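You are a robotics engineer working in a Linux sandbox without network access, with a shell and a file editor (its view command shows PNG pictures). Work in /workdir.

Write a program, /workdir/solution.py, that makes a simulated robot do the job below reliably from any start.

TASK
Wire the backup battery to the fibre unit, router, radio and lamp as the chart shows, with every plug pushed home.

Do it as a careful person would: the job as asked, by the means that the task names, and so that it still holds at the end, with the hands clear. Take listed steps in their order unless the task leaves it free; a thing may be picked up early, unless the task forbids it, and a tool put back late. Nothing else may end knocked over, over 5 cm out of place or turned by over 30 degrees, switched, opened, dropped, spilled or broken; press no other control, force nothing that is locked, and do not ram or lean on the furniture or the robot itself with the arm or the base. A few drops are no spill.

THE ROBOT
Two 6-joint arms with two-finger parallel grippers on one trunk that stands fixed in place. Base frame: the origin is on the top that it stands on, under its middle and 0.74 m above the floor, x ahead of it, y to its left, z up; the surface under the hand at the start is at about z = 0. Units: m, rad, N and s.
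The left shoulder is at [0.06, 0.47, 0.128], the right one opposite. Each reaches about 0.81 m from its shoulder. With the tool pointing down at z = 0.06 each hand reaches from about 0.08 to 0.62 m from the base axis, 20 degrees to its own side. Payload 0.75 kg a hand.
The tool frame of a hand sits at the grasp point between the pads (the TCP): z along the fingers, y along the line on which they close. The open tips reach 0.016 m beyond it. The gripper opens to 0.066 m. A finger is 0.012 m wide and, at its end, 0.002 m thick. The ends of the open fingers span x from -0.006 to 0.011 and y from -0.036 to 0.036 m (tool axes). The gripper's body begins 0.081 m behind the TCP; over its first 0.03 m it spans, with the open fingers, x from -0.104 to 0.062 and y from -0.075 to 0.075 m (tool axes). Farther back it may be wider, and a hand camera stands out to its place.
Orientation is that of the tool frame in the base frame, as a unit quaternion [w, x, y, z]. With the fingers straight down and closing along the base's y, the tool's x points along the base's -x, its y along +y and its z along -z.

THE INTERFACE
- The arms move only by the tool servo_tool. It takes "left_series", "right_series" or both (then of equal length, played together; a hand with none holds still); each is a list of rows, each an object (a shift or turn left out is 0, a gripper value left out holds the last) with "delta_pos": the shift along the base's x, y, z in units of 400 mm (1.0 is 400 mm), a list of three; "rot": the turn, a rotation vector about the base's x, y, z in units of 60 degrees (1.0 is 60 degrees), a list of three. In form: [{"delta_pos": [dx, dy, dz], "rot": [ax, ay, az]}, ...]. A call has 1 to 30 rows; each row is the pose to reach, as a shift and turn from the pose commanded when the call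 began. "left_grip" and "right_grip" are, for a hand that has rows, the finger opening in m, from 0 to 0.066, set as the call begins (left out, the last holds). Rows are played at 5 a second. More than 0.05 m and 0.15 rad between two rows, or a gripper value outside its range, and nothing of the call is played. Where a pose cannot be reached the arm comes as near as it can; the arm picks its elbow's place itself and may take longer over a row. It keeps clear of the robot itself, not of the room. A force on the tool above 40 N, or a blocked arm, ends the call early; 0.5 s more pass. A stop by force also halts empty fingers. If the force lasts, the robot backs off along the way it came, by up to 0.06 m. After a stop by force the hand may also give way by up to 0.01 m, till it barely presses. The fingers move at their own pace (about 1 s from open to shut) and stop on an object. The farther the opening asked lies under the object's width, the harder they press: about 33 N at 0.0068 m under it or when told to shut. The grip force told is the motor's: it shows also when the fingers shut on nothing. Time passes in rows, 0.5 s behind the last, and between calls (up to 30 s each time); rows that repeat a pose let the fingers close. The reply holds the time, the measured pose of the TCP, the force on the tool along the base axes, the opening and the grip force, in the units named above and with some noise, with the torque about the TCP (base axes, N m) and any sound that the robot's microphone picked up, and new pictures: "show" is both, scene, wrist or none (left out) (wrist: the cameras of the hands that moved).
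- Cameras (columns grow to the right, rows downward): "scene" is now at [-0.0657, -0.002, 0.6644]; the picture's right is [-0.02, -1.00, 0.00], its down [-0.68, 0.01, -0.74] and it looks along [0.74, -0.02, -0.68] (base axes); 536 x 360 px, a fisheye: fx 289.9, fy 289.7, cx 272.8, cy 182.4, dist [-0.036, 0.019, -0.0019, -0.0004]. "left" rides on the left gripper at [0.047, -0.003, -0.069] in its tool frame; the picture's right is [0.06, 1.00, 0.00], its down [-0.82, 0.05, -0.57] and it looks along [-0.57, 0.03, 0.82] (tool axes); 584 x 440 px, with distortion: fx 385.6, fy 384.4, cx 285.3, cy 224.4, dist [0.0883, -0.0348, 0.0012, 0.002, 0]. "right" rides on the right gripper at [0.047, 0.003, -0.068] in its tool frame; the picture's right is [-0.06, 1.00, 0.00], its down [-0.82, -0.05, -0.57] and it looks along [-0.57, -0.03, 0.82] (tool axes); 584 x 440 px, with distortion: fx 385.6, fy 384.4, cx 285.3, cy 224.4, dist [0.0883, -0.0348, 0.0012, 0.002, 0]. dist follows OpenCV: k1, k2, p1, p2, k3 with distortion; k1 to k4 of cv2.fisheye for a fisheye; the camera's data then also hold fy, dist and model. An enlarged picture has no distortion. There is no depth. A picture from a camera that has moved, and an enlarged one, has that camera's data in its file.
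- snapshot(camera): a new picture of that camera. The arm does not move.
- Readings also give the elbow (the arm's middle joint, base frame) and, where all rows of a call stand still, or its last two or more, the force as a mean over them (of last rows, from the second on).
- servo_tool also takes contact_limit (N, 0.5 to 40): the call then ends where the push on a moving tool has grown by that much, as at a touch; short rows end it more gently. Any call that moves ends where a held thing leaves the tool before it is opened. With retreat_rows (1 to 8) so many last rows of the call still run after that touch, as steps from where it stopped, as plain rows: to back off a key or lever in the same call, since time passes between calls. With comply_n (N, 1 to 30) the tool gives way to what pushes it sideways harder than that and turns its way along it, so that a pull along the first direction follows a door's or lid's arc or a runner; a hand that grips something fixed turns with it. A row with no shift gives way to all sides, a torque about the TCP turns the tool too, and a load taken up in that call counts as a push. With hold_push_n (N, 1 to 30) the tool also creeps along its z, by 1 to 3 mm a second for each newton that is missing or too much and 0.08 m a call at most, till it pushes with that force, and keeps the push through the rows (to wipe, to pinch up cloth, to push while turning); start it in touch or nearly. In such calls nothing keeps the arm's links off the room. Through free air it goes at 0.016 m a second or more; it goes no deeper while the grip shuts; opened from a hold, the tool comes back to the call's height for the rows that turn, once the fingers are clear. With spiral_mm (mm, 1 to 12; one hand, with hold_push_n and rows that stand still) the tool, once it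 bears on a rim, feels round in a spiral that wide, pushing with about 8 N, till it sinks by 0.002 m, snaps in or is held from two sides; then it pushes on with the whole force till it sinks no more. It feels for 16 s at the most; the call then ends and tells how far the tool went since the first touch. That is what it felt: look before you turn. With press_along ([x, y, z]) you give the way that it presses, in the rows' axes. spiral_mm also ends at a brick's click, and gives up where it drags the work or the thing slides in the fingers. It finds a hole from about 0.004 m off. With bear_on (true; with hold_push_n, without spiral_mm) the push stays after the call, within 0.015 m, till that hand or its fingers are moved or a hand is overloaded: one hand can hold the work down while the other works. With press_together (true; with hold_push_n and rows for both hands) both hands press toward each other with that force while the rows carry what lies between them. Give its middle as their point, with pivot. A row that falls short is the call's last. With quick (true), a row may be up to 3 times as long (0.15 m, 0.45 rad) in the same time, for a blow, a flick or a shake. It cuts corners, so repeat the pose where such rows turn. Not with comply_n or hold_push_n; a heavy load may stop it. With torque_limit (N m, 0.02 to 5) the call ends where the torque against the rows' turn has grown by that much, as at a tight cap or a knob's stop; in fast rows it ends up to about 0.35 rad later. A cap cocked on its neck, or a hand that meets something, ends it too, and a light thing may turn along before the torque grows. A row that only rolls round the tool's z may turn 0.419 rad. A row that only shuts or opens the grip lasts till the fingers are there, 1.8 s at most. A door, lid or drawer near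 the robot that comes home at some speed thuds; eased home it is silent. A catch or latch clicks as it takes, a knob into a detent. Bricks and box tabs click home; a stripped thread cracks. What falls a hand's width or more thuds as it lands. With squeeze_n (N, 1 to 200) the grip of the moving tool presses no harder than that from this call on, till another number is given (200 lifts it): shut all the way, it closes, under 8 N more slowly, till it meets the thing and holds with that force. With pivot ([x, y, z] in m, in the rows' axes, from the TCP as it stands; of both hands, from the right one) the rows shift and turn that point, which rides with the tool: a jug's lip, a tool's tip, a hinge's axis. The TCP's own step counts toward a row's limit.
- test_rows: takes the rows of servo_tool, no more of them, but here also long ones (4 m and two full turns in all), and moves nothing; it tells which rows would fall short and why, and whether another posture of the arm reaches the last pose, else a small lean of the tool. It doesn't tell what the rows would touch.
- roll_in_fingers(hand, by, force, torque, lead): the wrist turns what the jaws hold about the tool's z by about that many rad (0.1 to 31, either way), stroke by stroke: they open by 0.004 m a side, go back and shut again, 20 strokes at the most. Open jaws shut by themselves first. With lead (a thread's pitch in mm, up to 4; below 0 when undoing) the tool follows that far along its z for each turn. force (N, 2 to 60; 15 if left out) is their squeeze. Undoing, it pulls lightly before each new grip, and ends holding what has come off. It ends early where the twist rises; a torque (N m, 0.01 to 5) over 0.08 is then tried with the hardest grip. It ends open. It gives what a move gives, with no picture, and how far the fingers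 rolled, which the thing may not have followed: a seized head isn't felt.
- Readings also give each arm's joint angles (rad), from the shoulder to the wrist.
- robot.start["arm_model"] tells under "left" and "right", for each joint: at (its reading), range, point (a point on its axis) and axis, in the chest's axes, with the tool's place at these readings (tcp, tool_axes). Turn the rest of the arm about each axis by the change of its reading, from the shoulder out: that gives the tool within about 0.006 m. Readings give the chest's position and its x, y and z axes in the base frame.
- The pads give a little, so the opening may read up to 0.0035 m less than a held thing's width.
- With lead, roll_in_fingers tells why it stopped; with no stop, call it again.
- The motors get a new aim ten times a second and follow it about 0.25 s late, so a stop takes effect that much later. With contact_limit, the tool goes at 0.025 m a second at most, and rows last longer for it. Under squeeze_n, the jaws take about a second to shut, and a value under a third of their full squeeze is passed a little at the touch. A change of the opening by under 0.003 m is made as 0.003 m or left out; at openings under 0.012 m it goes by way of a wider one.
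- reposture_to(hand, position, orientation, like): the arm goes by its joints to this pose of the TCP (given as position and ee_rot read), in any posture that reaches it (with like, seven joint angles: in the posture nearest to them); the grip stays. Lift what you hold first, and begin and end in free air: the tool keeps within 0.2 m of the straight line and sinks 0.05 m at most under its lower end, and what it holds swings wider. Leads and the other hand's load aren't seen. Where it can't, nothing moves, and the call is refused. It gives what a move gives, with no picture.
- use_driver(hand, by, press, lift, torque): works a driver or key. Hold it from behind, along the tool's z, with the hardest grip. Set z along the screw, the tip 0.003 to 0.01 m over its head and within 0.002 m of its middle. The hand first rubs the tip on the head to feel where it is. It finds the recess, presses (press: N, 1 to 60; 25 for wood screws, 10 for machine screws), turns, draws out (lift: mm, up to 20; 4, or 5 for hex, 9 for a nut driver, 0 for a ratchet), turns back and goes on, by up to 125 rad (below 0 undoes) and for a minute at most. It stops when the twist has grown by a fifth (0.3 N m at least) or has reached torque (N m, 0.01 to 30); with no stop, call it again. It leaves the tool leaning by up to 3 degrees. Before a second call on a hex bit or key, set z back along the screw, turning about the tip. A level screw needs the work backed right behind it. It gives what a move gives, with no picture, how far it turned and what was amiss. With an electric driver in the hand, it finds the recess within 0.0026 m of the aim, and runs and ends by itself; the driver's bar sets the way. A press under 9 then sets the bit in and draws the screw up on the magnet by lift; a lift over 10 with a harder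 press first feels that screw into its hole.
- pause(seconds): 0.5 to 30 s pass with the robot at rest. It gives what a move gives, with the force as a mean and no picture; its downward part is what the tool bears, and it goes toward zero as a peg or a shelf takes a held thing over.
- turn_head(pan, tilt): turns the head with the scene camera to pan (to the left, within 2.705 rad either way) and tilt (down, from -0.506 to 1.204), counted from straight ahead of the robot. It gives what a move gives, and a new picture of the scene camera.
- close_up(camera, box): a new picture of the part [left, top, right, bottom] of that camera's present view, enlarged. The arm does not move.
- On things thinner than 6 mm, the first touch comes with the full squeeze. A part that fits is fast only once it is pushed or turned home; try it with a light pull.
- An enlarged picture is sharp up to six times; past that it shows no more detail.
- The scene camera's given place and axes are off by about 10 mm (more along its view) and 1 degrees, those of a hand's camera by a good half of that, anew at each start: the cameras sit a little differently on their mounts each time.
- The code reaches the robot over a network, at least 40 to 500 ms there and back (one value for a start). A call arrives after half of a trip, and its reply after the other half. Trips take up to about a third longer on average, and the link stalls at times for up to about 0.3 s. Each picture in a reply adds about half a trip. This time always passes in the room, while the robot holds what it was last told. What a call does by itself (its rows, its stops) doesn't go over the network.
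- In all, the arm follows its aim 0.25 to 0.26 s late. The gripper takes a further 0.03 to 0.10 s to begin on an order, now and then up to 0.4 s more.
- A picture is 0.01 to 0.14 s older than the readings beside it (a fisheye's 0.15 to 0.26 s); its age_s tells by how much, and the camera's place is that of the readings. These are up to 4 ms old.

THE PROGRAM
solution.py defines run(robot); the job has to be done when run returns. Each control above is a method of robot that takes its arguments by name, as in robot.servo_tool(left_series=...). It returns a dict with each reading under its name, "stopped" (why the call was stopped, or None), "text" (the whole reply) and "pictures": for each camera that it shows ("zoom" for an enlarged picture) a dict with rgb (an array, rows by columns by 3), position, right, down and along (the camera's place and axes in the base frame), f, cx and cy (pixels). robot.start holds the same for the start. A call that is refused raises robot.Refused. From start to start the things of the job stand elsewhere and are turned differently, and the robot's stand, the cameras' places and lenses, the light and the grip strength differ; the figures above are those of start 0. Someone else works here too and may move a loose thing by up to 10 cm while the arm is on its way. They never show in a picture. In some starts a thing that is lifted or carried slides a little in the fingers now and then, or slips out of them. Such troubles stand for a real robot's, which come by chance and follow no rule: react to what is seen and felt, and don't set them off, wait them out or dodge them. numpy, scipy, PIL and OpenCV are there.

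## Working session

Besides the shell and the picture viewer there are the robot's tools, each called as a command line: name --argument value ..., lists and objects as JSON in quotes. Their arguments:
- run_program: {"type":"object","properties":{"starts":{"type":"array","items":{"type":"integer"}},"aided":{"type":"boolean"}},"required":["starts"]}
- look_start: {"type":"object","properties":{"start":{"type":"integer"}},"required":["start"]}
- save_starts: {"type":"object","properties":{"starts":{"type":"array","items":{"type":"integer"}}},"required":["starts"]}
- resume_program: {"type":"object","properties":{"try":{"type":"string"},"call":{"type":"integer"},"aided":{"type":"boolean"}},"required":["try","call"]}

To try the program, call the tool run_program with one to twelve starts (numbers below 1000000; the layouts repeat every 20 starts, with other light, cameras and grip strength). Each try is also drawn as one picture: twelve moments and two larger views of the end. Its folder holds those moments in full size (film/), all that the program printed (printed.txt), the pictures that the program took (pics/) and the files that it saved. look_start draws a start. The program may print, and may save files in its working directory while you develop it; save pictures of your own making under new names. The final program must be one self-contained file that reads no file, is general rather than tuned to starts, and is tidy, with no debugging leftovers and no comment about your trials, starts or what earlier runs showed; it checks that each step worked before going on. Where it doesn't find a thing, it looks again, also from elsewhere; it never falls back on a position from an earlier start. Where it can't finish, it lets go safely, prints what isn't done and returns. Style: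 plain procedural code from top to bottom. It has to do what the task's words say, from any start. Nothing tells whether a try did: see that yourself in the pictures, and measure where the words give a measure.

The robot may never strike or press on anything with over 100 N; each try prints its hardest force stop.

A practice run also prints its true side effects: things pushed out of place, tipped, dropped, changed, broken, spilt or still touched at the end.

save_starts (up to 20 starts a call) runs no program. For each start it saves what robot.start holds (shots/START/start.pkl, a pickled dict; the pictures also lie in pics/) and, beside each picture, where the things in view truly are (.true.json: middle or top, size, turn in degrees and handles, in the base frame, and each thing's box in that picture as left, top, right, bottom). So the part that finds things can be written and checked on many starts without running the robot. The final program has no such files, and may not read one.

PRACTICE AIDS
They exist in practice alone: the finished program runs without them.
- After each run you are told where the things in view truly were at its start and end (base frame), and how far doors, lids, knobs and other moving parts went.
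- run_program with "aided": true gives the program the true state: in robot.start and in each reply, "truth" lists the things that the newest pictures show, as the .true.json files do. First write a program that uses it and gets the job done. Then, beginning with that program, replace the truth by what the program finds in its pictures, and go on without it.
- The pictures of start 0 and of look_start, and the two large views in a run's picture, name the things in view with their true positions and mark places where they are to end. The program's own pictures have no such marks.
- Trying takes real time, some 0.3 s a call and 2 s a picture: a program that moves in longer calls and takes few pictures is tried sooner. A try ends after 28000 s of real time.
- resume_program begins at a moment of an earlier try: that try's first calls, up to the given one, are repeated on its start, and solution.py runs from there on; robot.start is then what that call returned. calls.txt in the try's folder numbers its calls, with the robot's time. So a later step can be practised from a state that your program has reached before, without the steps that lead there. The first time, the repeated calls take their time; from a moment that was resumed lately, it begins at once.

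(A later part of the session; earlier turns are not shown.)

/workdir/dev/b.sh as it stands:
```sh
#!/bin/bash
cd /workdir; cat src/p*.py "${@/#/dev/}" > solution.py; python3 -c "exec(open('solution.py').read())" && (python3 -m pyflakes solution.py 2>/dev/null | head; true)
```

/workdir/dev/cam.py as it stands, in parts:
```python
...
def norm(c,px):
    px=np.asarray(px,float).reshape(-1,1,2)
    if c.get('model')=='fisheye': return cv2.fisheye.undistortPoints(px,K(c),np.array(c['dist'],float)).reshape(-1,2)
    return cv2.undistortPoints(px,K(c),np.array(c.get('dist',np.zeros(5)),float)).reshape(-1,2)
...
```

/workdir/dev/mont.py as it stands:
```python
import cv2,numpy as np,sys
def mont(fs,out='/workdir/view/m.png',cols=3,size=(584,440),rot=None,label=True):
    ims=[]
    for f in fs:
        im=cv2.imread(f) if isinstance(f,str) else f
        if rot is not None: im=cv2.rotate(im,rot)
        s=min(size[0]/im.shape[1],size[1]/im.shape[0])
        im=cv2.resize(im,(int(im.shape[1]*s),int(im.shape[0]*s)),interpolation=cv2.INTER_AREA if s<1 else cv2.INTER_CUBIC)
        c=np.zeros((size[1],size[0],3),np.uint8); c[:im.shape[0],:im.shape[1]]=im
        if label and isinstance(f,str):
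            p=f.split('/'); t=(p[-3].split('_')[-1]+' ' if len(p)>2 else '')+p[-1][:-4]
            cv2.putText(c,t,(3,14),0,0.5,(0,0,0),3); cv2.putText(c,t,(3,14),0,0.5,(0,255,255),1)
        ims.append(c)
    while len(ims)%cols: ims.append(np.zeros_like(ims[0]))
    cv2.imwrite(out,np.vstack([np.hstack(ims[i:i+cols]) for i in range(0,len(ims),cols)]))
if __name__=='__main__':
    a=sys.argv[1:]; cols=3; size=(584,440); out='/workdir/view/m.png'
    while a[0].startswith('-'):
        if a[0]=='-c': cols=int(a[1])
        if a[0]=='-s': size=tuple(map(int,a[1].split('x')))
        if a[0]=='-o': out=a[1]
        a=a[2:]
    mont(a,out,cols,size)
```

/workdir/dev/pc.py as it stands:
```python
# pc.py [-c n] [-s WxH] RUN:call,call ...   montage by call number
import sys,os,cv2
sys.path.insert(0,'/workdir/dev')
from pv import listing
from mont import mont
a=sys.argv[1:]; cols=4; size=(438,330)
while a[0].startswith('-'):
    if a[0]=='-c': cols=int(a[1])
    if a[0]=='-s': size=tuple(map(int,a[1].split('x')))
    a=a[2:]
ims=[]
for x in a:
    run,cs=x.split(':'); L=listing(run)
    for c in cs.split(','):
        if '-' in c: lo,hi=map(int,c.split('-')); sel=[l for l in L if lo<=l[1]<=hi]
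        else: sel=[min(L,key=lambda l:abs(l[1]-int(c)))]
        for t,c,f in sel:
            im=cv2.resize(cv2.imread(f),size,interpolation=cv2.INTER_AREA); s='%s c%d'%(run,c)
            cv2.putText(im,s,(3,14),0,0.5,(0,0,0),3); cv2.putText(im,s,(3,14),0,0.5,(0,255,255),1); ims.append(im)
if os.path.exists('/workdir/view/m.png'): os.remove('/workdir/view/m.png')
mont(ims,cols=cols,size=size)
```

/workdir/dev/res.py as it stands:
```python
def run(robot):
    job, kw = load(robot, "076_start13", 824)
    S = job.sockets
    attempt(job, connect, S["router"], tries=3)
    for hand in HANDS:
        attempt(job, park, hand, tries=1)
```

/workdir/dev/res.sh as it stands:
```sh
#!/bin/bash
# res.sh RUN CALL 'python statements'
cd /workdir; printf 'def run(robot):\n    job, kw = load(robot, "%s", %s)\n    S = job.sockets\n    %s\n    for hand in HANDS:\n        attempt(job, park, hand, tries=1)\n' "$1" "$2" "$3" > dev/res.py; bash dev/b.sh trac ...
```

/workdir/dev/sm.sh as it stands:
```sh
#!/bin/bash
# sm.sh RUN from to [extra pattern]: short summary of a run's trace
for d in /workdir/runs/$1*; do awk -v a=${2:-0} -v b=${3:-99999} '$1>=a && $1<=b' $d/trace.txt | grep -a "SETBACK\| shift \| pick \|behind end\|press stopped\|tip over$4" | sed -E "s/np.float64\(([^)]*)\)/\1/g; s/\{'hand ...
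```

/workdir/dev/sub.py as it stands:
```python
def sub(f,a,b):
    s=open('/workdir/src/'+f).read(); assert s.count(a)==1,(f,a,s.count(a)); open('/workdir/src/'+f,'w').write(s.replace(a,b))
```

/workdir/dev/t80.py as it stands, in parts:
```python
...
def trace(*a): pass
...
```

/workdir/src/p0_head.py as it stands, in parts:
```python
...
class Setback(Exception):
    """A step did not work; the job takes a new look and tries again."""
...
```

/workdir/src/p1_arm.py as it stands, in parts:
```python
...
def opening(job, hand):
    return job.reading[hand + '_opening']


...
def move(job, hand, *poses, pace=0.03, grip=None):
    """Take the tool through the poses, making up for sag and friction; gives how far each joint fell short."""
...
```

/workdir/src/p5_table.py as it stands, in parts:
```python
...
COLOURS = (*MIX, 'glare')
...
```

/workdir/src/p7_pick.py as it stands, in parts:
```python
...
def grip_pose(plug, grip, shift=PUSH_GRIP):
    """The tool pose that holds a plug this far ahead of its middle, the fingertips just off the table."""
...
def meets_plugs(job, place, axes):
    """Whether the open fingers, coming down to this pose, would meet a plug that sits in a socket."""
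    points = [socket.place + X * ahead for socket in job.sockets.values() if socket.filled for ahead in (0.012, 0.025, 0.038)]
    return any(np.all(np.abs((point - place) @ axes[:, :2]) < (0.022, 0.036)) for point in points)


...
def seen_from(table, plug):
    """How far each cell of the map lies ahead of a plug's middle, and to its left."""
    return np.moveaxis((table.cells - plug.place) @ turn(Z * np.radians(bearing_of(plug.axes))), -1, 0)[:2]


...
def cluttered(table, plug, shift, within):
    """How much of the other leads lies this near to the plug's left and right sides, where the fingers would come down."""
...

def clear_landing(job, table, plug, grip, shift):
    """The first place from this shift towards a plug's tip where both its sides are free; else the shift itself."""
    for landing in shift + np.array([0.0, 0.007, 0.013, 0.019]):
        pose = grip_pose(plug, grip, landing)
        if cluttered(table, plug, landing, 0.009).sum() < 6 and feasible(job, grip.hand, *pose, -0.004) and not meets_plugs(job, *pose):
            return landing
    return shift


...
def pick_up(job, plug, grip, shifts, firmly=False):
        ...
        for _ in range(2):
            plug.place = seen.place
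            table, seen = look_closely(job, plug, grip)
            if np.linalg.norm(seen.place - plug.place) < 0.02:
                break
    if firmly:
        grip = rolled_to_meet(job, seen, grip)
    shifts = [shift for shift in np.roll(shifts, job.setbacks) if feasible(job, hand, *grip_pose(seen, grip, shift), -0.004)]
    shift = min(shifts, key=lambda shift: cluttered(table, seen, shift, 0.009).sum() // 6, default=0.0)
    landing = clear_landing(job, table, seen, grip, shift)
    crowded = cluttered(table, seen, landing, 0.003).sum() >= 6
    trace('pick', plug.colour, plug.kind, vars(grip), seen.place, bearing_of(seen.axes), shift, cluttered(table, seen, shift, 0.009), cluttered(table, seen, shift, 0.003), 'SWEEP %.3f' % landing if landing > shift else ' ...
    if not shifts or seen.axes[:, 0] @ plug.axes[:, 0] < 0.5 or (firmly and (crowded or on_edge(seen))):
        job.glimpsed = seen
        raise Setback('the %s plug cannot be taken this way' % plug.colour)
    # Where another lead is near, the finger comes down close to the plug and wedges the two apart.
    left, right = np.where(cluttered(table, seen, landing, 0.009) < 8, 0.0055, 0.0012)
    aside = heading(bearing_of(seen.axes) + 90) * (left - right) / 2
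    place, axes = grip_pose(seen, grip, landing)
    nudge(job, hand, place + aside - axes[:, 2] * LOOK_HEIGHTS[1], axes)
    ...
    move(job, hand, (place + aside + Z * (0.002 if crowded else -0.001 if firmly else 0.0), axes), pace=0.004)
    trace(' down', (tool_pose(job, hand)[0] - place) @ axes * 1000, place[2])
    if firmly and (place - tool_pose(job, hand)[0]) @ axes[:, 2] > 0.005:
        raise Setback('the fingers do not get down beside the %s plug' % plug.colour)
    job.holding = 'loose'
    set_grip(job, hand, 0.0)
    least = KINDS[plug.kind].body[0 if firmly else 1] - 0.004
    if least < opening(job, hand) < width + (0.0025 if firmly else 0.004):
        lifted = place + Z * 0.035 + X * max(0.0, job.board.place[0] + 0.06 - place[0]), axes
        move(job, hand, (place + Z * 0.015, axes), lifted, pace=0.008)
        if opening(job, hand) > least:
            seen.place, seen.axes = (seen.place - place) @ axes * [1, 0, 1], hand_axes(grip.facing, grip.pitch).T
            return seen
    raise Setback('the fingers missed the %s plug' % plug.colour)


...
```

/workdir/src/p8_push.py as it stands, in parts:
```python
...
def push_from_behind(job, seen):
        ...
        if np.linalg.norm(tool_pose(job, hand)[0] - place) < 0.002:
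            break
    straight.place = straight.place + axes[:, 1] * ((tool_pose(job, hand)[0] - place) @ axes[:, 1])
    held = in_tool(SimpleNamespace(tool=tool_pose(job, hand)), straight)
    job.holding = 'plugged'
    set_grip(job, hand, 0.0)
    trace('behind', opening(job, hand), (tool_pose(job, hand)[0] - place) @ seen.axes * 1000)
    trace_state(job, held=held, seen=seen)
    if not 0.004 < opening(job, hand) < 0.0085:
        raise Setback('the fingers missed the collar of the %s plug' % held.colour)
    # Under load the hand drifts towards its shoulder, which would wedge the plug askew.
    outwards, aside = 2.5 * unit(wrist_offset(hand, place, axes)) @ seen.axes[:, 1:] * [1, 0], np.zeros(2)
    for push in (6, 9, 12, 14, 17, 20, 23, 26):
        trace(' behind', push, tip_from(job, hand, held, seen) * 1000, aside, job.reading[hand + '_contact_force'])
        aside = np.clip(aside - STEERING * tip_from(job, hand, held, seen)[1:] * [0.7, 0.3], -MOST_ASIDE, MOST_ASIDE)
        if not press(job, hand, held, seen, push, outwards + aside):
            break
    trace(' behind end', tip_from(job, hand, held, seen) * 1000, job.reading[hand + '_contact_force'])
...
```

View /workdir/view/m.png

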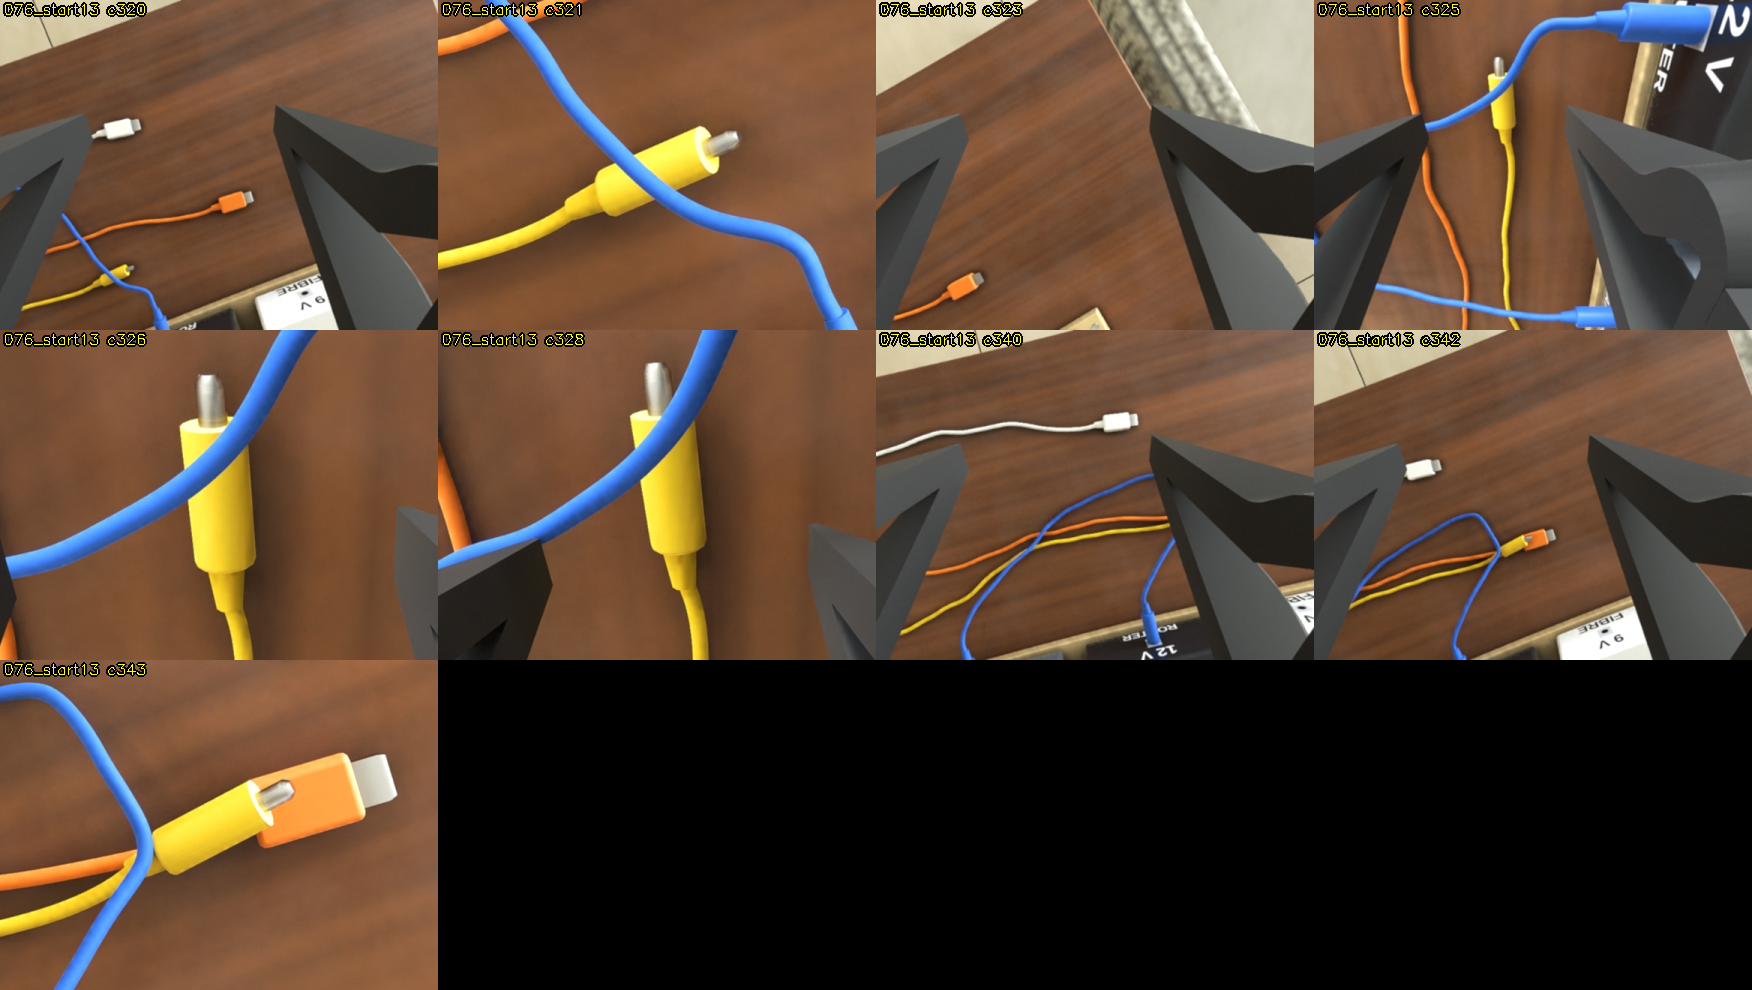

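```bash
cd /workdir && bash dev/sm.sh 076_start19 540 800 "\|== connect\|HEARD" | head -40; grep -a " pick " runs/076*/trace.txt | grep -av "\[0 0\] \[0 0\]" | sed -E "s/\{'hand': '(.)[a-z]*', 'facing': ([0-9]+), 'pitch': (-?[0-9]+), 'roll': (-?[0-9]+)[^}]*\}/\1 f\2 p\3 r\4/; s/runs.076_start//; s/.trace.txt//" | cut -c1-140
```

```text
548 HEARD servo_tool snap
551 press stopped 17 : the force on the tool passed its limit a
557 == connect radio 1001
565 shift [0.446 0.210 0.011] 96.31 to [0.411 0.531 0.006] -170 l f0 p0 r0
568 pick orange round l f0 p0 r0 [0.440 0.216 0.009] 96.45 0.000 [0 0] [0 0] 
584 == connect USB B 1057
591 pick orange flat l f180 p18 r0 [0.455 0.168 0.008] -105.7 -0.005 [0 0] [0 0] 
634 == connect USB B 1133
637 == connect lamp 1135
642 shift [0.429 0.505 0.006] 112.9 to [0.426 0.371 0.006] -145 l f0 p0 r0
645 pick orange round l f0 p0 r0 [0.428 0.513 0.008] 112.6 0.000 [0 0] [0 0] 
658 == connect lamp 1184
665 pick orange round l f180 p18 r0 [0.427 0.369 0.010] -139.4 -0.005 [0 0] [0 0] 
696 HEARD servo_tool snap
705 == connect lamp 1256
708 == connect 12 V 1258
715 == connect router 1275
718 == connect 9 V 1279
721 == connect fibre unit 1282
724 == connect USB A 1287
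731 == connect radio 1304
746 press stopped 20 : the force on the tool passed its limit a
746  behind end [7.232 0.393 0.932] [2.5 -1.8 0.8]
750 == connect radio 1341
753 == connect USB B 1343
756 == connect lamp 1346
759 == connect 12 V 1351
766 == connect router 1368
769 == connect 9 V 1371
772 == connect fibre unit 1375
775 == connect USB A 1379
782 == connect radio 1396
785 == connect USB B 1400
788 == connect lamp 1404
10:583 1043 pick orange flat l f180 p18 r0 [0.469 0.1652 0.012] -100.6 -0.005 [16 0] [2 0] SWEEP 0.002
11:502 834 pick white small l f180 p18 r0 [0.3432 0.1662 0.011] -145.8 -0.005 [0 2] [0 2] 
12:245 423 pick yellow round r f0 p0 r0 [0.41 -0.1216 0.010] 128.8 -0.005 [5 7] [5 6] 
12:579 930 pick orange flat l f180 p18 r0 [0.4001 0.1697 0.004] -120.2 -0.005 [1 38] [1 10] SWEEP 0.002
13:326 509 pick yellow round r f0 p0 r0 [0.3396 -0.1814 0.008] -85.78 -0.009 [17 0] [1 0] 
13:424 668 pick yellow round r f0 p0 r0 [0.3696 -0.5087 0.009] -120.1 0.000 [1 0] [1 0] 
13:694 1089 pick orange flat l f180 p18 r0 [0.4131 0.1249 0.004] -105.6 -0.005 [7 0] [2 0] SWEEP 0.002
14:83 164 pick blue round r f180 p18 r0 [0.4917 -0.028 0.015] 99.14 -0.005 [0 38] [0 2] SWEEP 0.002
14:378 612 pick yellow round r f0 p0 r0 [0.4047 -0.4471 0.008] -126.7 0.000 [1 0] [1 0] 
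14:628 976 pick orange flat l f180 p18 r0 [0.4488 0.1742 0.004] -106.6 -0.005 [21 13] [7 3] SWEEP 0.002
15:380 580 pick white flat l f180 p18 r-8 [0.5065 0.033 0.011] -98.97 -0.005 [1 0] [1 0] 
16:228 374 pick yellow round r f180 p18 r0 [0.4076 -0.1743 0.002] 121.2 -0.005 [52 26] [15 8] SWEEP 0.008
16:569 874 pick orange round l f0 p-10 r20 [0.3195 0.1791 0.010] 89.88 0.008 [20 0] [4 0] 
17:381 660 pick white flat l f180 p18 r0 [0.5241 0.093 0.007] -101 -0.005 [0 5] [0 0] 
18:231 394 pick yellow round r f180 p18 r0 [0.3896 -0.1074 0.009] 121.8 -0.005 [0 20] [0 0] SWEEP 0.002
18:565 926 pick orange flat l f180 p18 r0 [0.4195 0.1666 0.003] -109.1 -0.005 [24 39] [6 10] SWEEP 0.002
19:84 200 pick blue round r f180 p30 r20 [0.6054 -0.035 0.010] 64.98 -0.005 [41 0] [36 0] 
19:231 442 pick yellow round r f0 p0 r-30 [0.3458 -0.2817 0.006] -94.02 -0.005 [0 3] [0 3] 
19:511 938 pick white small l f180 p22 r0 [0.398 0.2273 0.011] -146.1 -0.005 [0 1] [0 1] 
```

```bash
cd /workdir && python3 dev/pc.py -c 4 -s 438x330 076_start19:562,567,568,587,590,591,599,601,639,733; awk '$1>=574 && $1<=604' runs/076_start19/servo.txt | awk '{printf "%d:%.0f,%.0f,%.0f ",$1,$16,$17,$18}'
```

```text
574:-2,-1,12 575:0,-1,-6 576:-12,-4,-3 577:-13,-4,-3 578:1,0,4 579:12,2,-2 580:10,2,-3 581:0,-0,8 582:-0,0,3 583:0,-1,-7 585:-9,6,-3 586:-9,10,-5 589:1,-2,3 592:-10,6,1 594:-10,5,0 595:2,-1,3 596:-5,4,5 597:-6,4,6 598:0,-1,-6 600:1,-2,4 603:4,-3,3 
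```

View /workdir/view/m.png

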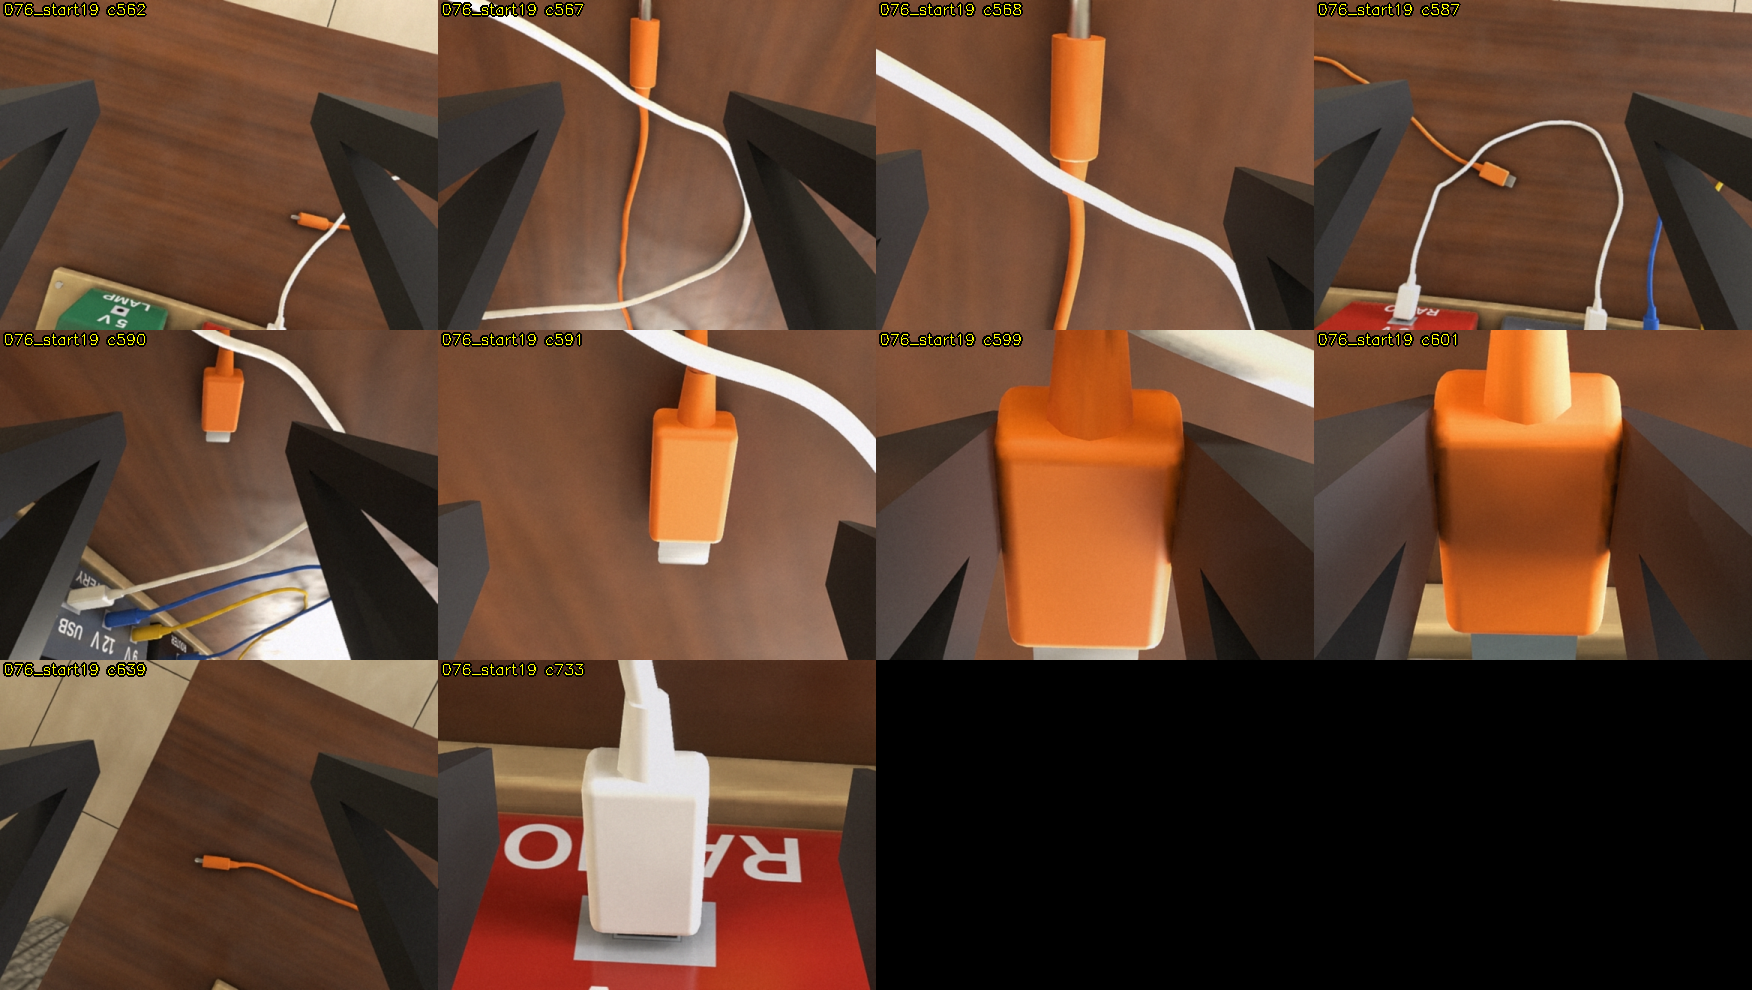

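```bash
cd /workdir && python3 - <<'E'
exec(open('/workdir/dev/sub.py').read())
sub('p7_pick.py','''def clear_landing(''','''def lies_under(job, table, plug, start):
    """Whether another lead that is plugged in crosses a plug between this place on it and its tip."""
    along, across = seen_from(table, plug)
    plugged = [COLOURS.index(socket.colour) for socket in job.sockets.values() if socket.filled and socket.colour != plug.colour]
    return np.sum(np.isin(table.colours, plugged) & (along > start) & (along < 0.03) & (np.abs(across) < 0.008)) > 20


def clear_landing(''')
sub('p7_pick.py','''    trace('pick', plug.colour,''','''    crossed = lies_under(job, table, seen, landing if landing > shift else shift - 0.015)
    trace('pick', 'CROSSED' * int(crossed) + plug.colour,''')
sub('p7_pick.py','''        lifted = place + Z * 0.035 + X * max(0.0, job.board.place[0] + 0.06 - place[0]), axes
        move(job, hand, (place + Z * 0.015, axes), lifted, pace=0.008)
''','''        # A plug would hook a lead that crosses it, unless it is first drawn out backwards.
        lifted = place - ahead * 0.05 * crossed
        lifted[0] = max(lifted[0], job.board.place[0] + 0.065)
        low = [place + Z * 0.004, lifted + Z * 0.006] if crossed else [place + Z * 0.015]
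        move(job, hand, *((point, axes) for point in (*low, lifted + Z * 0.035)), pace=0.008)
''')
E
bash dev/res.sh 076_start16 558 'attempt(job, connect, S["radio"], tries=1); attempt(job, draw_aside, S["lamp"], tries=3); look_down(job, 0.16); attempt(job, connect, S["radio"], tries=4)'
```

```text
(no output)
```

resume_program --try "076_start16" --call 558 --aided true

```text
start 16: the program ran to its end; ended at 1011 s after 87 calls; force stops 2, the hardest at 40 N; side effects: none; picture: runs/078_start16/film.png
truly, at the start (base frame, m): yellow lead middle [0.364, -0.1, 0.003]; yellow round plug middle [0.377, 0.146, 0.006], turned -3.0 degrees; yellow round plug middle [0.35, -0.345, 0.006], turned 177.0 degrees; blue lead middle [0.481, 0.065, 0.003]; blue round plug middle [0.467, 0.31, 0.006], turned 3.0 degrees; blue round plug middle [0.496, -0.18, 0.006], turned -177.0 degrees; white lead middle [0.553, 0.092, 0.003]; white flat plug middle [0.553, -0.154, 0.005], turned -180.0 degrees; white small flat plug middle [0.553, 0.336, 0.005], turned 0.0 degrees; orange lead middle [0.312, -0.073, 0.003]; orange flat plug middle [0.307, -0.319, 0.005], turned 179.0 degrees; orange round plug middle [0.318, 0.172, 0.006], turned -1.0 degrees
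truly, at the end (base frame, m): yellow lead middle [0.392, -0.235, 0.018]; yellow round plug middle [0.279, -0.37, 0.042], turned 90.0 degrees; blue lead middle [0.401, -0.118, 0.019]; blue round plug middle [0.28, -0.045, 0.042], turned 90.0 degrees; white lead middle [0.402, 0.082, 0.011]; white flat plug middle [0.28, 0.004, 0.042], turned 88.0 degrees; white small flat plug middle [0.284, 0.182, 0.033], turned 97.0 degrees; orange lead middle [0.469, 0.324, 0.003]; orange flat plug middle [0.38, 0.124, 0.006], turned 140.0 degrees; orange round plug middle [0.371, 0.48, 0.006], turned 95.0 degrees
Setback: the fingers missed the collar of the white plug
Setback: the fingers missed the collar of the white plug
Setback: the fingers missed the collar of the white plug
Setback: the fingers missed the collar of the white plug
```

```bash
cd /workdir && cut -c1-190 runs/078_start16/trace.txt | sed -E "s/\{'hand.*\} //" | head -40; grep -a "white small" runs/078_start16/truth.txt | sed -E 's/^([0-9]+) .*white small flat ([^;]*).*/\1 \2/' | uniq -f1 | head -30; python3 dev/pc.py -c 4 -s 438x330 078_start16:1-1000
```

```text
558 857 == connect radio 856.7
560 858 inspect radio 0.9758 [6.512 -0.9264 0.024] [0.006 0.607 1.139]
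561 858  sight 0.933 miss [6.516 -0.073 0.1701] gap -0.3242 [0.011 0.6073 1.135] at [267.8 184.9 44.18] [3.1 -1.572 -0.3468] F [-1.1 1.1 1.9]
563 863 look left 0.2766 [[0.325 0.1776 1.43]]
564 863 recognise orange round 1.271 0.8281 lead 0.403 [0.3243 0.176 0.007] bearing 91.16 tilt [1.265 3.056] 0.006 0
566 868 shift [0.3243 0.176 0.007] 91.16 to [0.365 0.4769 0.006] -170 {'hand': 'left', 'facing': 0, 'pitch': -10, 'roll': 0}
569 873 recognise orange round 1.226 0.7983 lead 1.226 [0.3192 0.1792 0.010] bearing 89.84 tilt [2.569 2.253] 0.006 0
569 873 pick CROSSEDorange round [0.3192 0.1792 0.010] 89.84 0.008 [22 0] [6 0] 
571 876 recognise orange round 1.232 0.793 lead 1.232 [0.3197 0.1785 0.009] bearing 90.29 tilt [1.275 1.323] 0.006 0
574 881  down [0.9082 1.047 -5.263] 0.018
579 895  trail [0.5185 0.504 0.066] [0.3708 0.4779 0.016]
588 918 == connect radio 918
590 922 inspect radio 0.9775 [2.115 -0.4989 -0.4848] [-2.896 -23.28 13.98]
591 922  sight 0.9309 miss [2.117 0.4737 -0.2442] gap 6.693 [-2.893 -23.28 13.98] at [267.8 185 44.1] [3.099 -1.57 -0.3481] F [1.1 -1 3.6]
597 934 behind 0.011 [-1.49 -0.094 1.69]
597 934 SETBACK the fingers missed the collar of the white plug
601 940 == connect radio 940.1
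603 942 inspect radio 0.9673 [1.394 -0.605 -0.6471] [-0.9541 -24.91 4.318]
604 942  sight 0.9106 miss [1.397 0.262 -0.5161] gap 8.23 [-0.9517 -24.91 4.314] at [267.8 184.9 44.2] [3.098 -1.57 -0.3482] F [0.6 -1.1 3.5]
610 954 behind 0.015 [-0.3131 -0.4004 -0.6902]
610 954 SETBACK the fingers missed the collar of the white plug
614 960 == connect radio 960.2
616 962 inspect radio 0.9632 [1.293 -0.768 -0.739] [-1.074 -23.82 5.088]
617 962  sight 0.9145 miss [1.295 0.2651 -0.5191] gap 8.332 [-1.072 -23.81 5.085] at [267.8 185.1 44.12] [3.098 -1.57 -0.3482] F [-3.3 3.1 1.8]
623 975 behind 0.015 [0.1612 -0.2189 0.1536]
623 975 SETBACK the fingers missed the collar of the white plug
627 981 == connect radio 981.2
629 983 inspect radio 0.982 [1.304 -0.7103 -0.4684] [-1.347 -26.05 5.818]
630 983  sight 0.9134 miss [1.307 0.2433 -0.2575] gap 8.128 [-1.343 -26.05 5.813] at [267.8 185 44.13] [3.099 -1.571 -0.3476] F [-0.1 0.4 2.3]
636 996 behind 0.015 [0.2355 0.3098 -1.199]
636 996 SETBACK the fingers missed the collar of the white plug
559 [0.281, 0.18, 0.043] y90 t86 h13
570 [0.282, 0.181, 0.04] y93 t95 h15
572 [0.282, 0.181, 0.04] y94 t96 h15
573 [0.283, 0.183, 0.038] y99 t101 h20
574 [0.283, 0.184, 0.034] y100 t111 h28
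578 [0.283, 0.185, 0.034] y100 t111 h28
580 [0.283, 0.185, 0.034] y101 t111 h28
593 [0.283, 0.184, 0.032] y99 t117 h32
597 [0.284, 0.181, 0.032] y94 t117 h30
598 [0.284, 0.18, 0.032] y94 t117 h30
599 [0.284, 0.181, 0.033] y95 t115 h29
610 [0.284, 0.18, 0.033] y91 t115 h29
612 [0.284, 0.181, 0.033] y96 t115 h29
623 [0.284, 0.18, 0.033] y91 t115 h29
624 [0.284, 0.18, 0.033] y91 t114 h29
625 [0.284, 0.182, 0.033] y97 t114 h28
636 [0.284, 0.179, 0.033] y90 t114 h29
637 [0.284, 0.179, 0.033] y90 t114 h28
638 [0.284, 0.182, 0.033] y97 t114 h28
```

View /workdir/view/m.png

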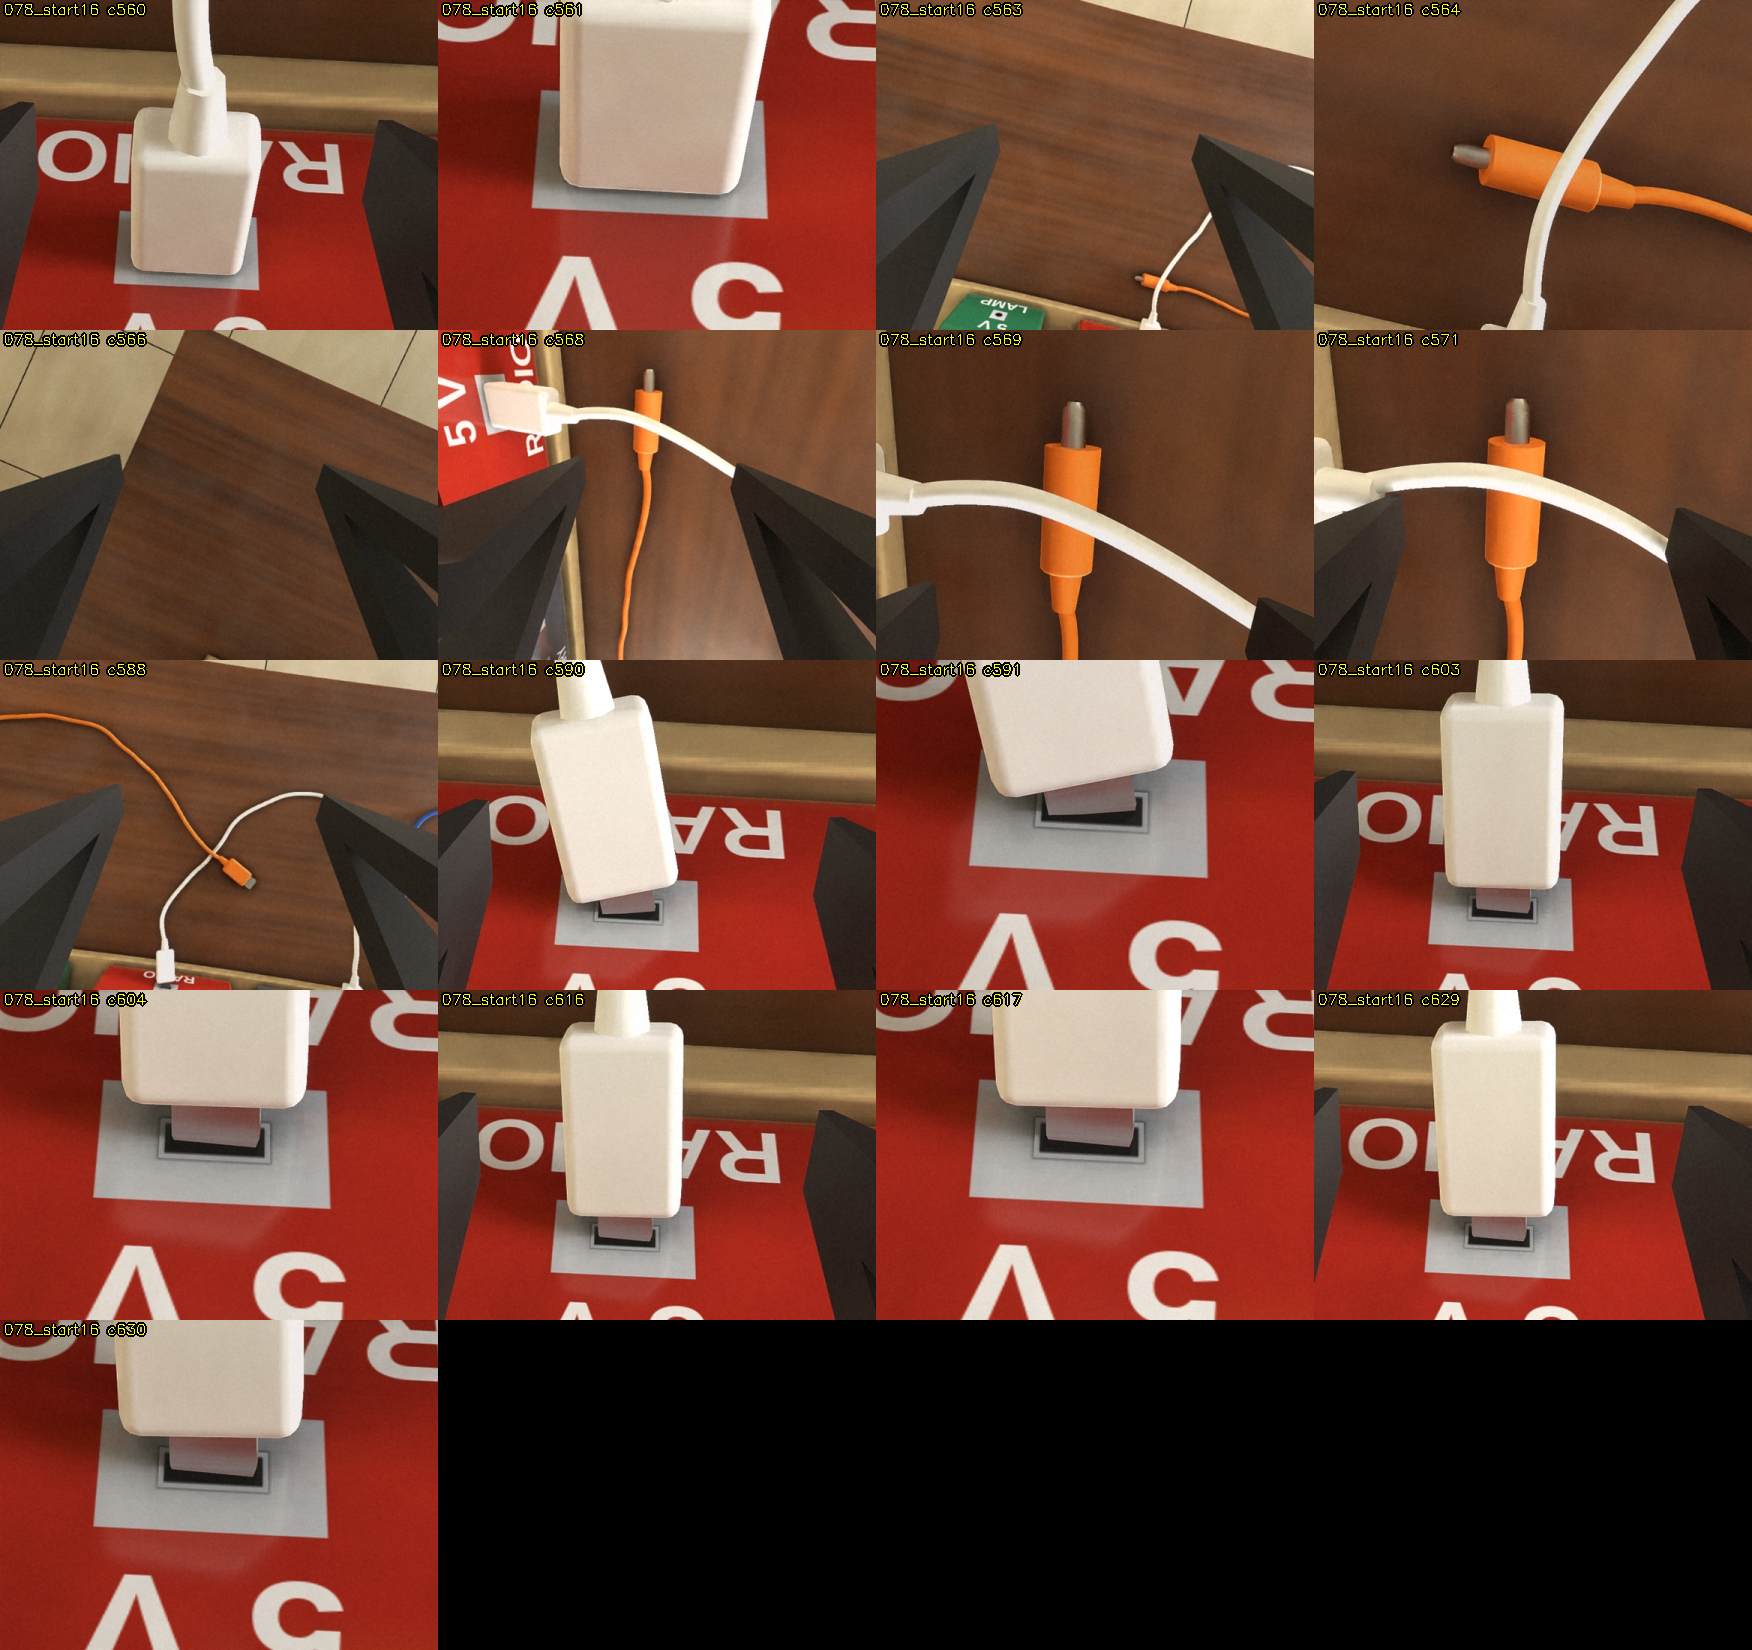

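```bash
cd /workdir && python3 - <<'E'
exec(open('/workdir/dev/sub.py').read())
sub('p7_pick.py','''    shift = min(shifts, key=lambda shift: cluttered(table, seen, shift, 0.009).sum() // 6, default=0.0)
''','''    shift = min(shifts, default=0.0, key=lambda shift: (meets_plugs(job, *grip_pose(seen, grip, shift)),
                                                        cluttered(table, seen, shift, 0.009).sum() // 6))
''')
sub('p8_push.py','''    if not 0.004 < opening(job, hand) < 0.0085:
''','''    if np.linalg.norm(seen.slant[1:]) > 0.2:
        # So far cocked, it has to be laid down and put in afresh.
        job.holding = 'loose'
        raise Setback('the %s plug only hangs by its tip' % held.colour)
    if not 0.004 < opening(job, hand) < 0.0085:
''')
E
ls runs/078_start16/*.pkl; bash dev/res.sh 078_start16 588 'attempt(job, connect, S["radio"], tries=6)'
```

```text
runs/078_start16/job_558.pkl
runs/078_start16/job_588.pkl
runs/078_start16/job_597.pkl
runs/078_start16/job_601.pkl
runs/078_start16/job_610.pkl
runs/078_start16/job_614.pkl
runs/078_start16/job_623.pkl
runs/078_start16/job_627.pkl
runs/078_start16/job_636.pkl
```

resume_program --try "078_start16" --call 588 --aided true

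```text
start 16: the program ran to its end; ended at 1074 s after 105 calls; force stops 1, the hardest at 40 N; side effects: none; picture: runs/079_start16/film.png
truly, at the start (base frame, m): yellow lead middle [0.364, -0.1, 0.003]; yellow round plug middle [0.377, 0.146, 0.006], turned -3.0 degrees; yellow round plug middle [0.35, -0.345, 0.006], turned 177.0 degrees; blue lead middle [0.481, 0.065, 0.003]; blue round plug middle [0.467, 0.31, 0.006], turned 3.0 degrees; blue round plug middle [0.496, -0.18, 0.006], turned -177.0 degrees; white lead middle [0.553, 0.092, 0.003]; white flat plug middle [0.553, -0.154, 0.005], turned -180.0 degrees; white small flat plug middle [0.553, 0.336, 0.005], turned 0.0 degrees; orange lead middle [0.312, -0.073, 0.003]; orange flat plug middle [0.307, -0.319, 0.005], turned 179.0 degrees; orange round plug middle [0.318, 0.172, 0.006], turned -1.0 degrees
truly, at the end (base frame, m): yellow lead middle [0.392, -0.235, 0.018]; yellow round plug middle [0.28, -0.095, 0.041], turned 89.0 degrees; yellow round plug middle [0.279, -0.37, 0.042], turned 90.0 degrees; blue lead middle [0.401, -0.118, 0.019]; blue round plug middle [0.28, -0.045, 0.042], turned 90.0 degrees; blue round plug middle [0.279, -0.225, 0.042], turned 89.0 degrees; white lead middle [0.402, 0.084, 0.018]; white flat plug middle [0.28, 0.005, 0.042], turned 89.0 degrees; white small flat plug middle [0.281, 0.18, 0.043], turned 90.0 degrees; orange lead middle [0.48, 0.303, 0.003]; orange flat plug middle [0.436, 0.079, 0.006], turned 158.0 degrees; orange round plug middle [0.371, 0.485, 0.006], turned 78.0 degrees
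Setback: the white plug only hangs by its tip
```

```bash
cd /workdir && bash dev/sm.sh 079; bash dev/res.sh 076_start16 558 'attempt(job, connect, S["radio"], tries=1); attempt(job, draw_aside, S["lamp"], tries=3); look_down(job, 0.16); attempt(job, connect, S["radio"], tries=2)'
```

```text
597 SETBACK the white plug only hangs by its tip
608 shift [0.342 0.196 0.008] -178.6 to [0.38 0.184 0.005] -130 l f0 p-10 r0
612 pick white small l f0 p-10 r0 [0.340 0.196 0.007] -179.5 0.008 [0 0] [0 0] 
634 pick white small l f180 p26 r0 [0.384 0.196 0.006] -124.2 -0.005 [0 0] [0 0] 
677 press stopped 20 : the force on the tool passed its limit a
```

resume_program --try "076_start16" --call 558 --aided true

```text
start 16: the program ran to its end; ended at 1148 s after 163 calls; force stops 0; side effects: none; picture: runs/080_start16/film.png
truly, at the start (base frame, m): yellow lead middle [0.364, -0.1, 0.003]; yellow round plug middle [0.377, 0.146, 0.006], turned -3.0 degrees; yellow round plug middle [0.35, -0.345, 0.006], turned 177.0 degrees; blue lead middle [0.481, 0.065, 0.003]; blue round plug middle [0.467, 0.31, 0.006], turned 3.0 degrees; blue round plug middle [0.496, -0.18, 0.006], turned -177.0 degrees; white lead middle [0.553, 0.092, 0.003]; white flat plug middle [0.553, -0.154, 0.005], turned -180.0 degrees; white small flat plug middle [0.553, 0.336, 0.005], turned 0.0 degrees; orange lead middle [0.312, -0.073, 0.003]; orange flat plug middle [0.307, -0.319, 0.005], turned 179.0 degrees; orange round plug middle [0.318, 0.172, 0.006], turned -1.0 degrees
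truly, at the end (base frame, m): yellow lead middle [0.392, -0.235, 0.018]; yellow round plug middle [0.28, -0.095, 0.041], turned 89.0 degrees; yellow round plug middle [0.279, -0.37, 0.042], turned 90.0 degrees; blue lead middle [0.401, -0.118, 0.019]; blue round plug middle [0.28, -0.045, 0.042], turned 90.0 degrees; white lead middle [0.396, 0.073, 0.017]; white flat plug middle [0.28, 0.005, 0.042], turned 88.0 degrees; white small flat plug middle [0.281, 0.18, 0.044], turned 90.0 degrees; orange lead middle [0.308, -0.074, 0.003]; orange flat plug middle [0.307, -0.319, 0.005], turned 179.0 degrees; orange round plug middle [0.281, 0.171, 0.006], turned 15.0 degrees
Setback: the fingers missed the orange plug
Setback: no loose orange plug is in sight
```

```bash
cd /workdir && cut -c1-190 runs/080_start16/trace.txt | sed -E "s/\{'hand.*\} //" | grep -av "  behind [0-9]" | head -40; grep -a "white small" runs/080_start16/truth.txt | sed -E 's/^([0-9]+) .*white small flat ([^;]*).*/\1 \2/' | uniq -f1 | head -30; bash dev/res.sh 076_start13 315 'attempt(job, draw_aside, S["fibre unit"], tries=3); look_down(job, -0.2); attempt(job, connect, S["router"], tries=1)'
```

```text
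558 857 == connect radio 856.7
560 858 inspect radio 0.9803 [6.577 -0.9577 0.035] [0.007 0.6202 1.246]
561 858  sight 0.9196 miss [6.58 -0.029 0.1066] gap -0.2949 [0.011 0.6205 1.241] at [267.8 185 44.26] [3.1 -1.572 -0.3466] F [0.1 0.1 3.4]
563 863 look left 0.2766 [[0.324 0.1786 1.425]]
564 863 recognise orange round 1.298 0.8252 lead 0.3261 [0.3245 0.1766 0.007] bearing 91.13 tilt [1.168 2.625] 0.006 0
566 869 shift [0.3245 0.1766 0.007] 91.13 to [0.365 0.4769 0.006] -170 {'hand': 'left', 'facing': 0, 'pitch': -10, 'roll': 0}
569 874 recognise orange round 1.227 0.794 lead 1.227 [0.3192 0.1791 0.010] bearing 89.95 tilt [2.658 2.703] 0.006 0
569 874 pick CROSSEDorange round [0.3192 0.1791 0.010] 89.95 -0.009 [8 48] [3 10] 
571 876 recognise orange round 1.244 0.8082 lead 1.244 [0.3199 0.1785 0.010] bearing 90.39 tilt [0.942 0.7457] 0.006 0
574 882  down [1.179 -1.258 -4.949] 0.019
575 883 SETBACK the fingers missed the orange plug
576 886 HEARD servo_tool pop
582 897 look left 0.1766 []
584 900 look left 0.027 []
586 904 look left 0.3266 []
591 916 look right -0.1234 []
596 929 look left 0.4766 []
598 934 look left 0.1016 []
600 937 look left 0.2516 []
604 949 look right -0.2734 [[0.321 -0.3384 1.581]]
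605 949 recognise orange flat 1.5 0.9884 lead 0.6832 [0.3233 -0.337 0.012] bearing -87.7 tilt [4.173 4.125] 0.006 0
607 953 look right -0.048 []
612 966 look left 0.4016 []
616 976 look right -0.4234 [[0.31 -0.3424 1.535]]
617 976 recognise orange flat 1.393 0.8463 lead 0.8642 [0.3094 -0.3437 0.004] bearing -87.1 tilt [6.188 0.5646] 0.006 0
619 982 look right -0.1984 []
624 995 look left 0.5516 []
628 1006 look right -0.5734 []
630 1010 look right -0.3484 []
632 1013 look right -0.4984 []
632 1013 SETBACK no loose orange plug is in sight
639 1029 == connect radio 1029
643 1037 look left 0.1844 [[0.305 0.2224 1.573]]
644 1037 recognise white small 1.262 0.9869 lead 0.046 [0.3087 0.2211 0.010] bearing -168.2 tilt [-12.18 -0.4973] 0.006 0
646 1042 shift [0.3087 0.2211 0.010] -168.2 to [0.38 0.184 0.005] -130 {'hand': 'left', 'facing': 180, 'pitch': 30, 'roll': 0}
649 1047 recognise white small 1.19 0.99 lead 1.19 [0.3082 0.2243 0.010] bearing -170.3 tilt [-11.57 -3.013] 0.006 0
649 1047 pick white small [0.3082 0.2243 0.010] -170.3 0.000 [0 0] [0 0] 
651 1051 recognise white small 1.164 0.9884 lead 1.164 [0.3087 0.2228 0.010] bearing -170.5 tilt [-11.37 -2.732] 0.006 0
654 1057  down [-0.6898 -0.035 -0.1328] 0.024
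656 1061  trail [0.4786 0.3015 0.069] [0.3821 0.1866 0.019]
559 [0.281, 0.18, 0.043] y90 t86 h13
570 [0.281, 0.18, 0.042] y90 t90 h11
572 [0.281, 0.18, 0.042] y91 t90 h11
573 [0.281, 0.181, 0.042] y91 t90 h11
574 [0.281, 0.181, 0.042] y91 t90 h10
575 [0.281, 0.181, 0.042] y92 t90 h10
576 [0.314, 0.212, 0.01] y64 t73 h23
577 [0.306, 0.213, 0.009] y72 t77 h20
578 [0.309, 0.218, 0.009] y99 t77 h20
655 [0.309, 0.219, 0.009] y99 t78 h20
656 [0.336, 0.219, 0.046] y99 t77 h20
657 [0.479, 0.298, 0.055] y139 t93 h12
658 [0.381, 0.184, 0.02] y139 t93 h14
659 [0.381, 0.183, 0.006] y139 t93 h13
660 [0.382, 0.185, 0.009] y139 t76 h20
676 [0.382, 0.184, 0.009] y138 t77 h20
677 [0.384, 0.183, 0.048] y138 t77 h21
678 [0.384, 0.183, 0.048] y138 t77 h20
679 [0.327, 0.178, 0.044] y90 t87 h12
682 [0.322, 0.178, 0.046] y90 t87 h11
684 [0.315, 0.179, 0.045] y89 t86 h12
687 [0.307, 0.179, 0.045] y90 t86 h13
689 [0.299, 0.18, 0.044] y90 t87 h12
691 [0.295, 0.179, 0.044] y90 t87 h12
693 [0.291, 0.179, 0.044] y90 t87 h13
695 [0.288, 0.18, 0.044] y90 t86 h13
698 [0.286, 0.181, 0.044] y90 t86 h13
701 [0.286, 0.181, 0.044] y91 t85 h13
704 [0.285, 0.181, 0.044] y91 t86 h13
707 [0.281, 0.18, 0.043] y91 t86 h13
```

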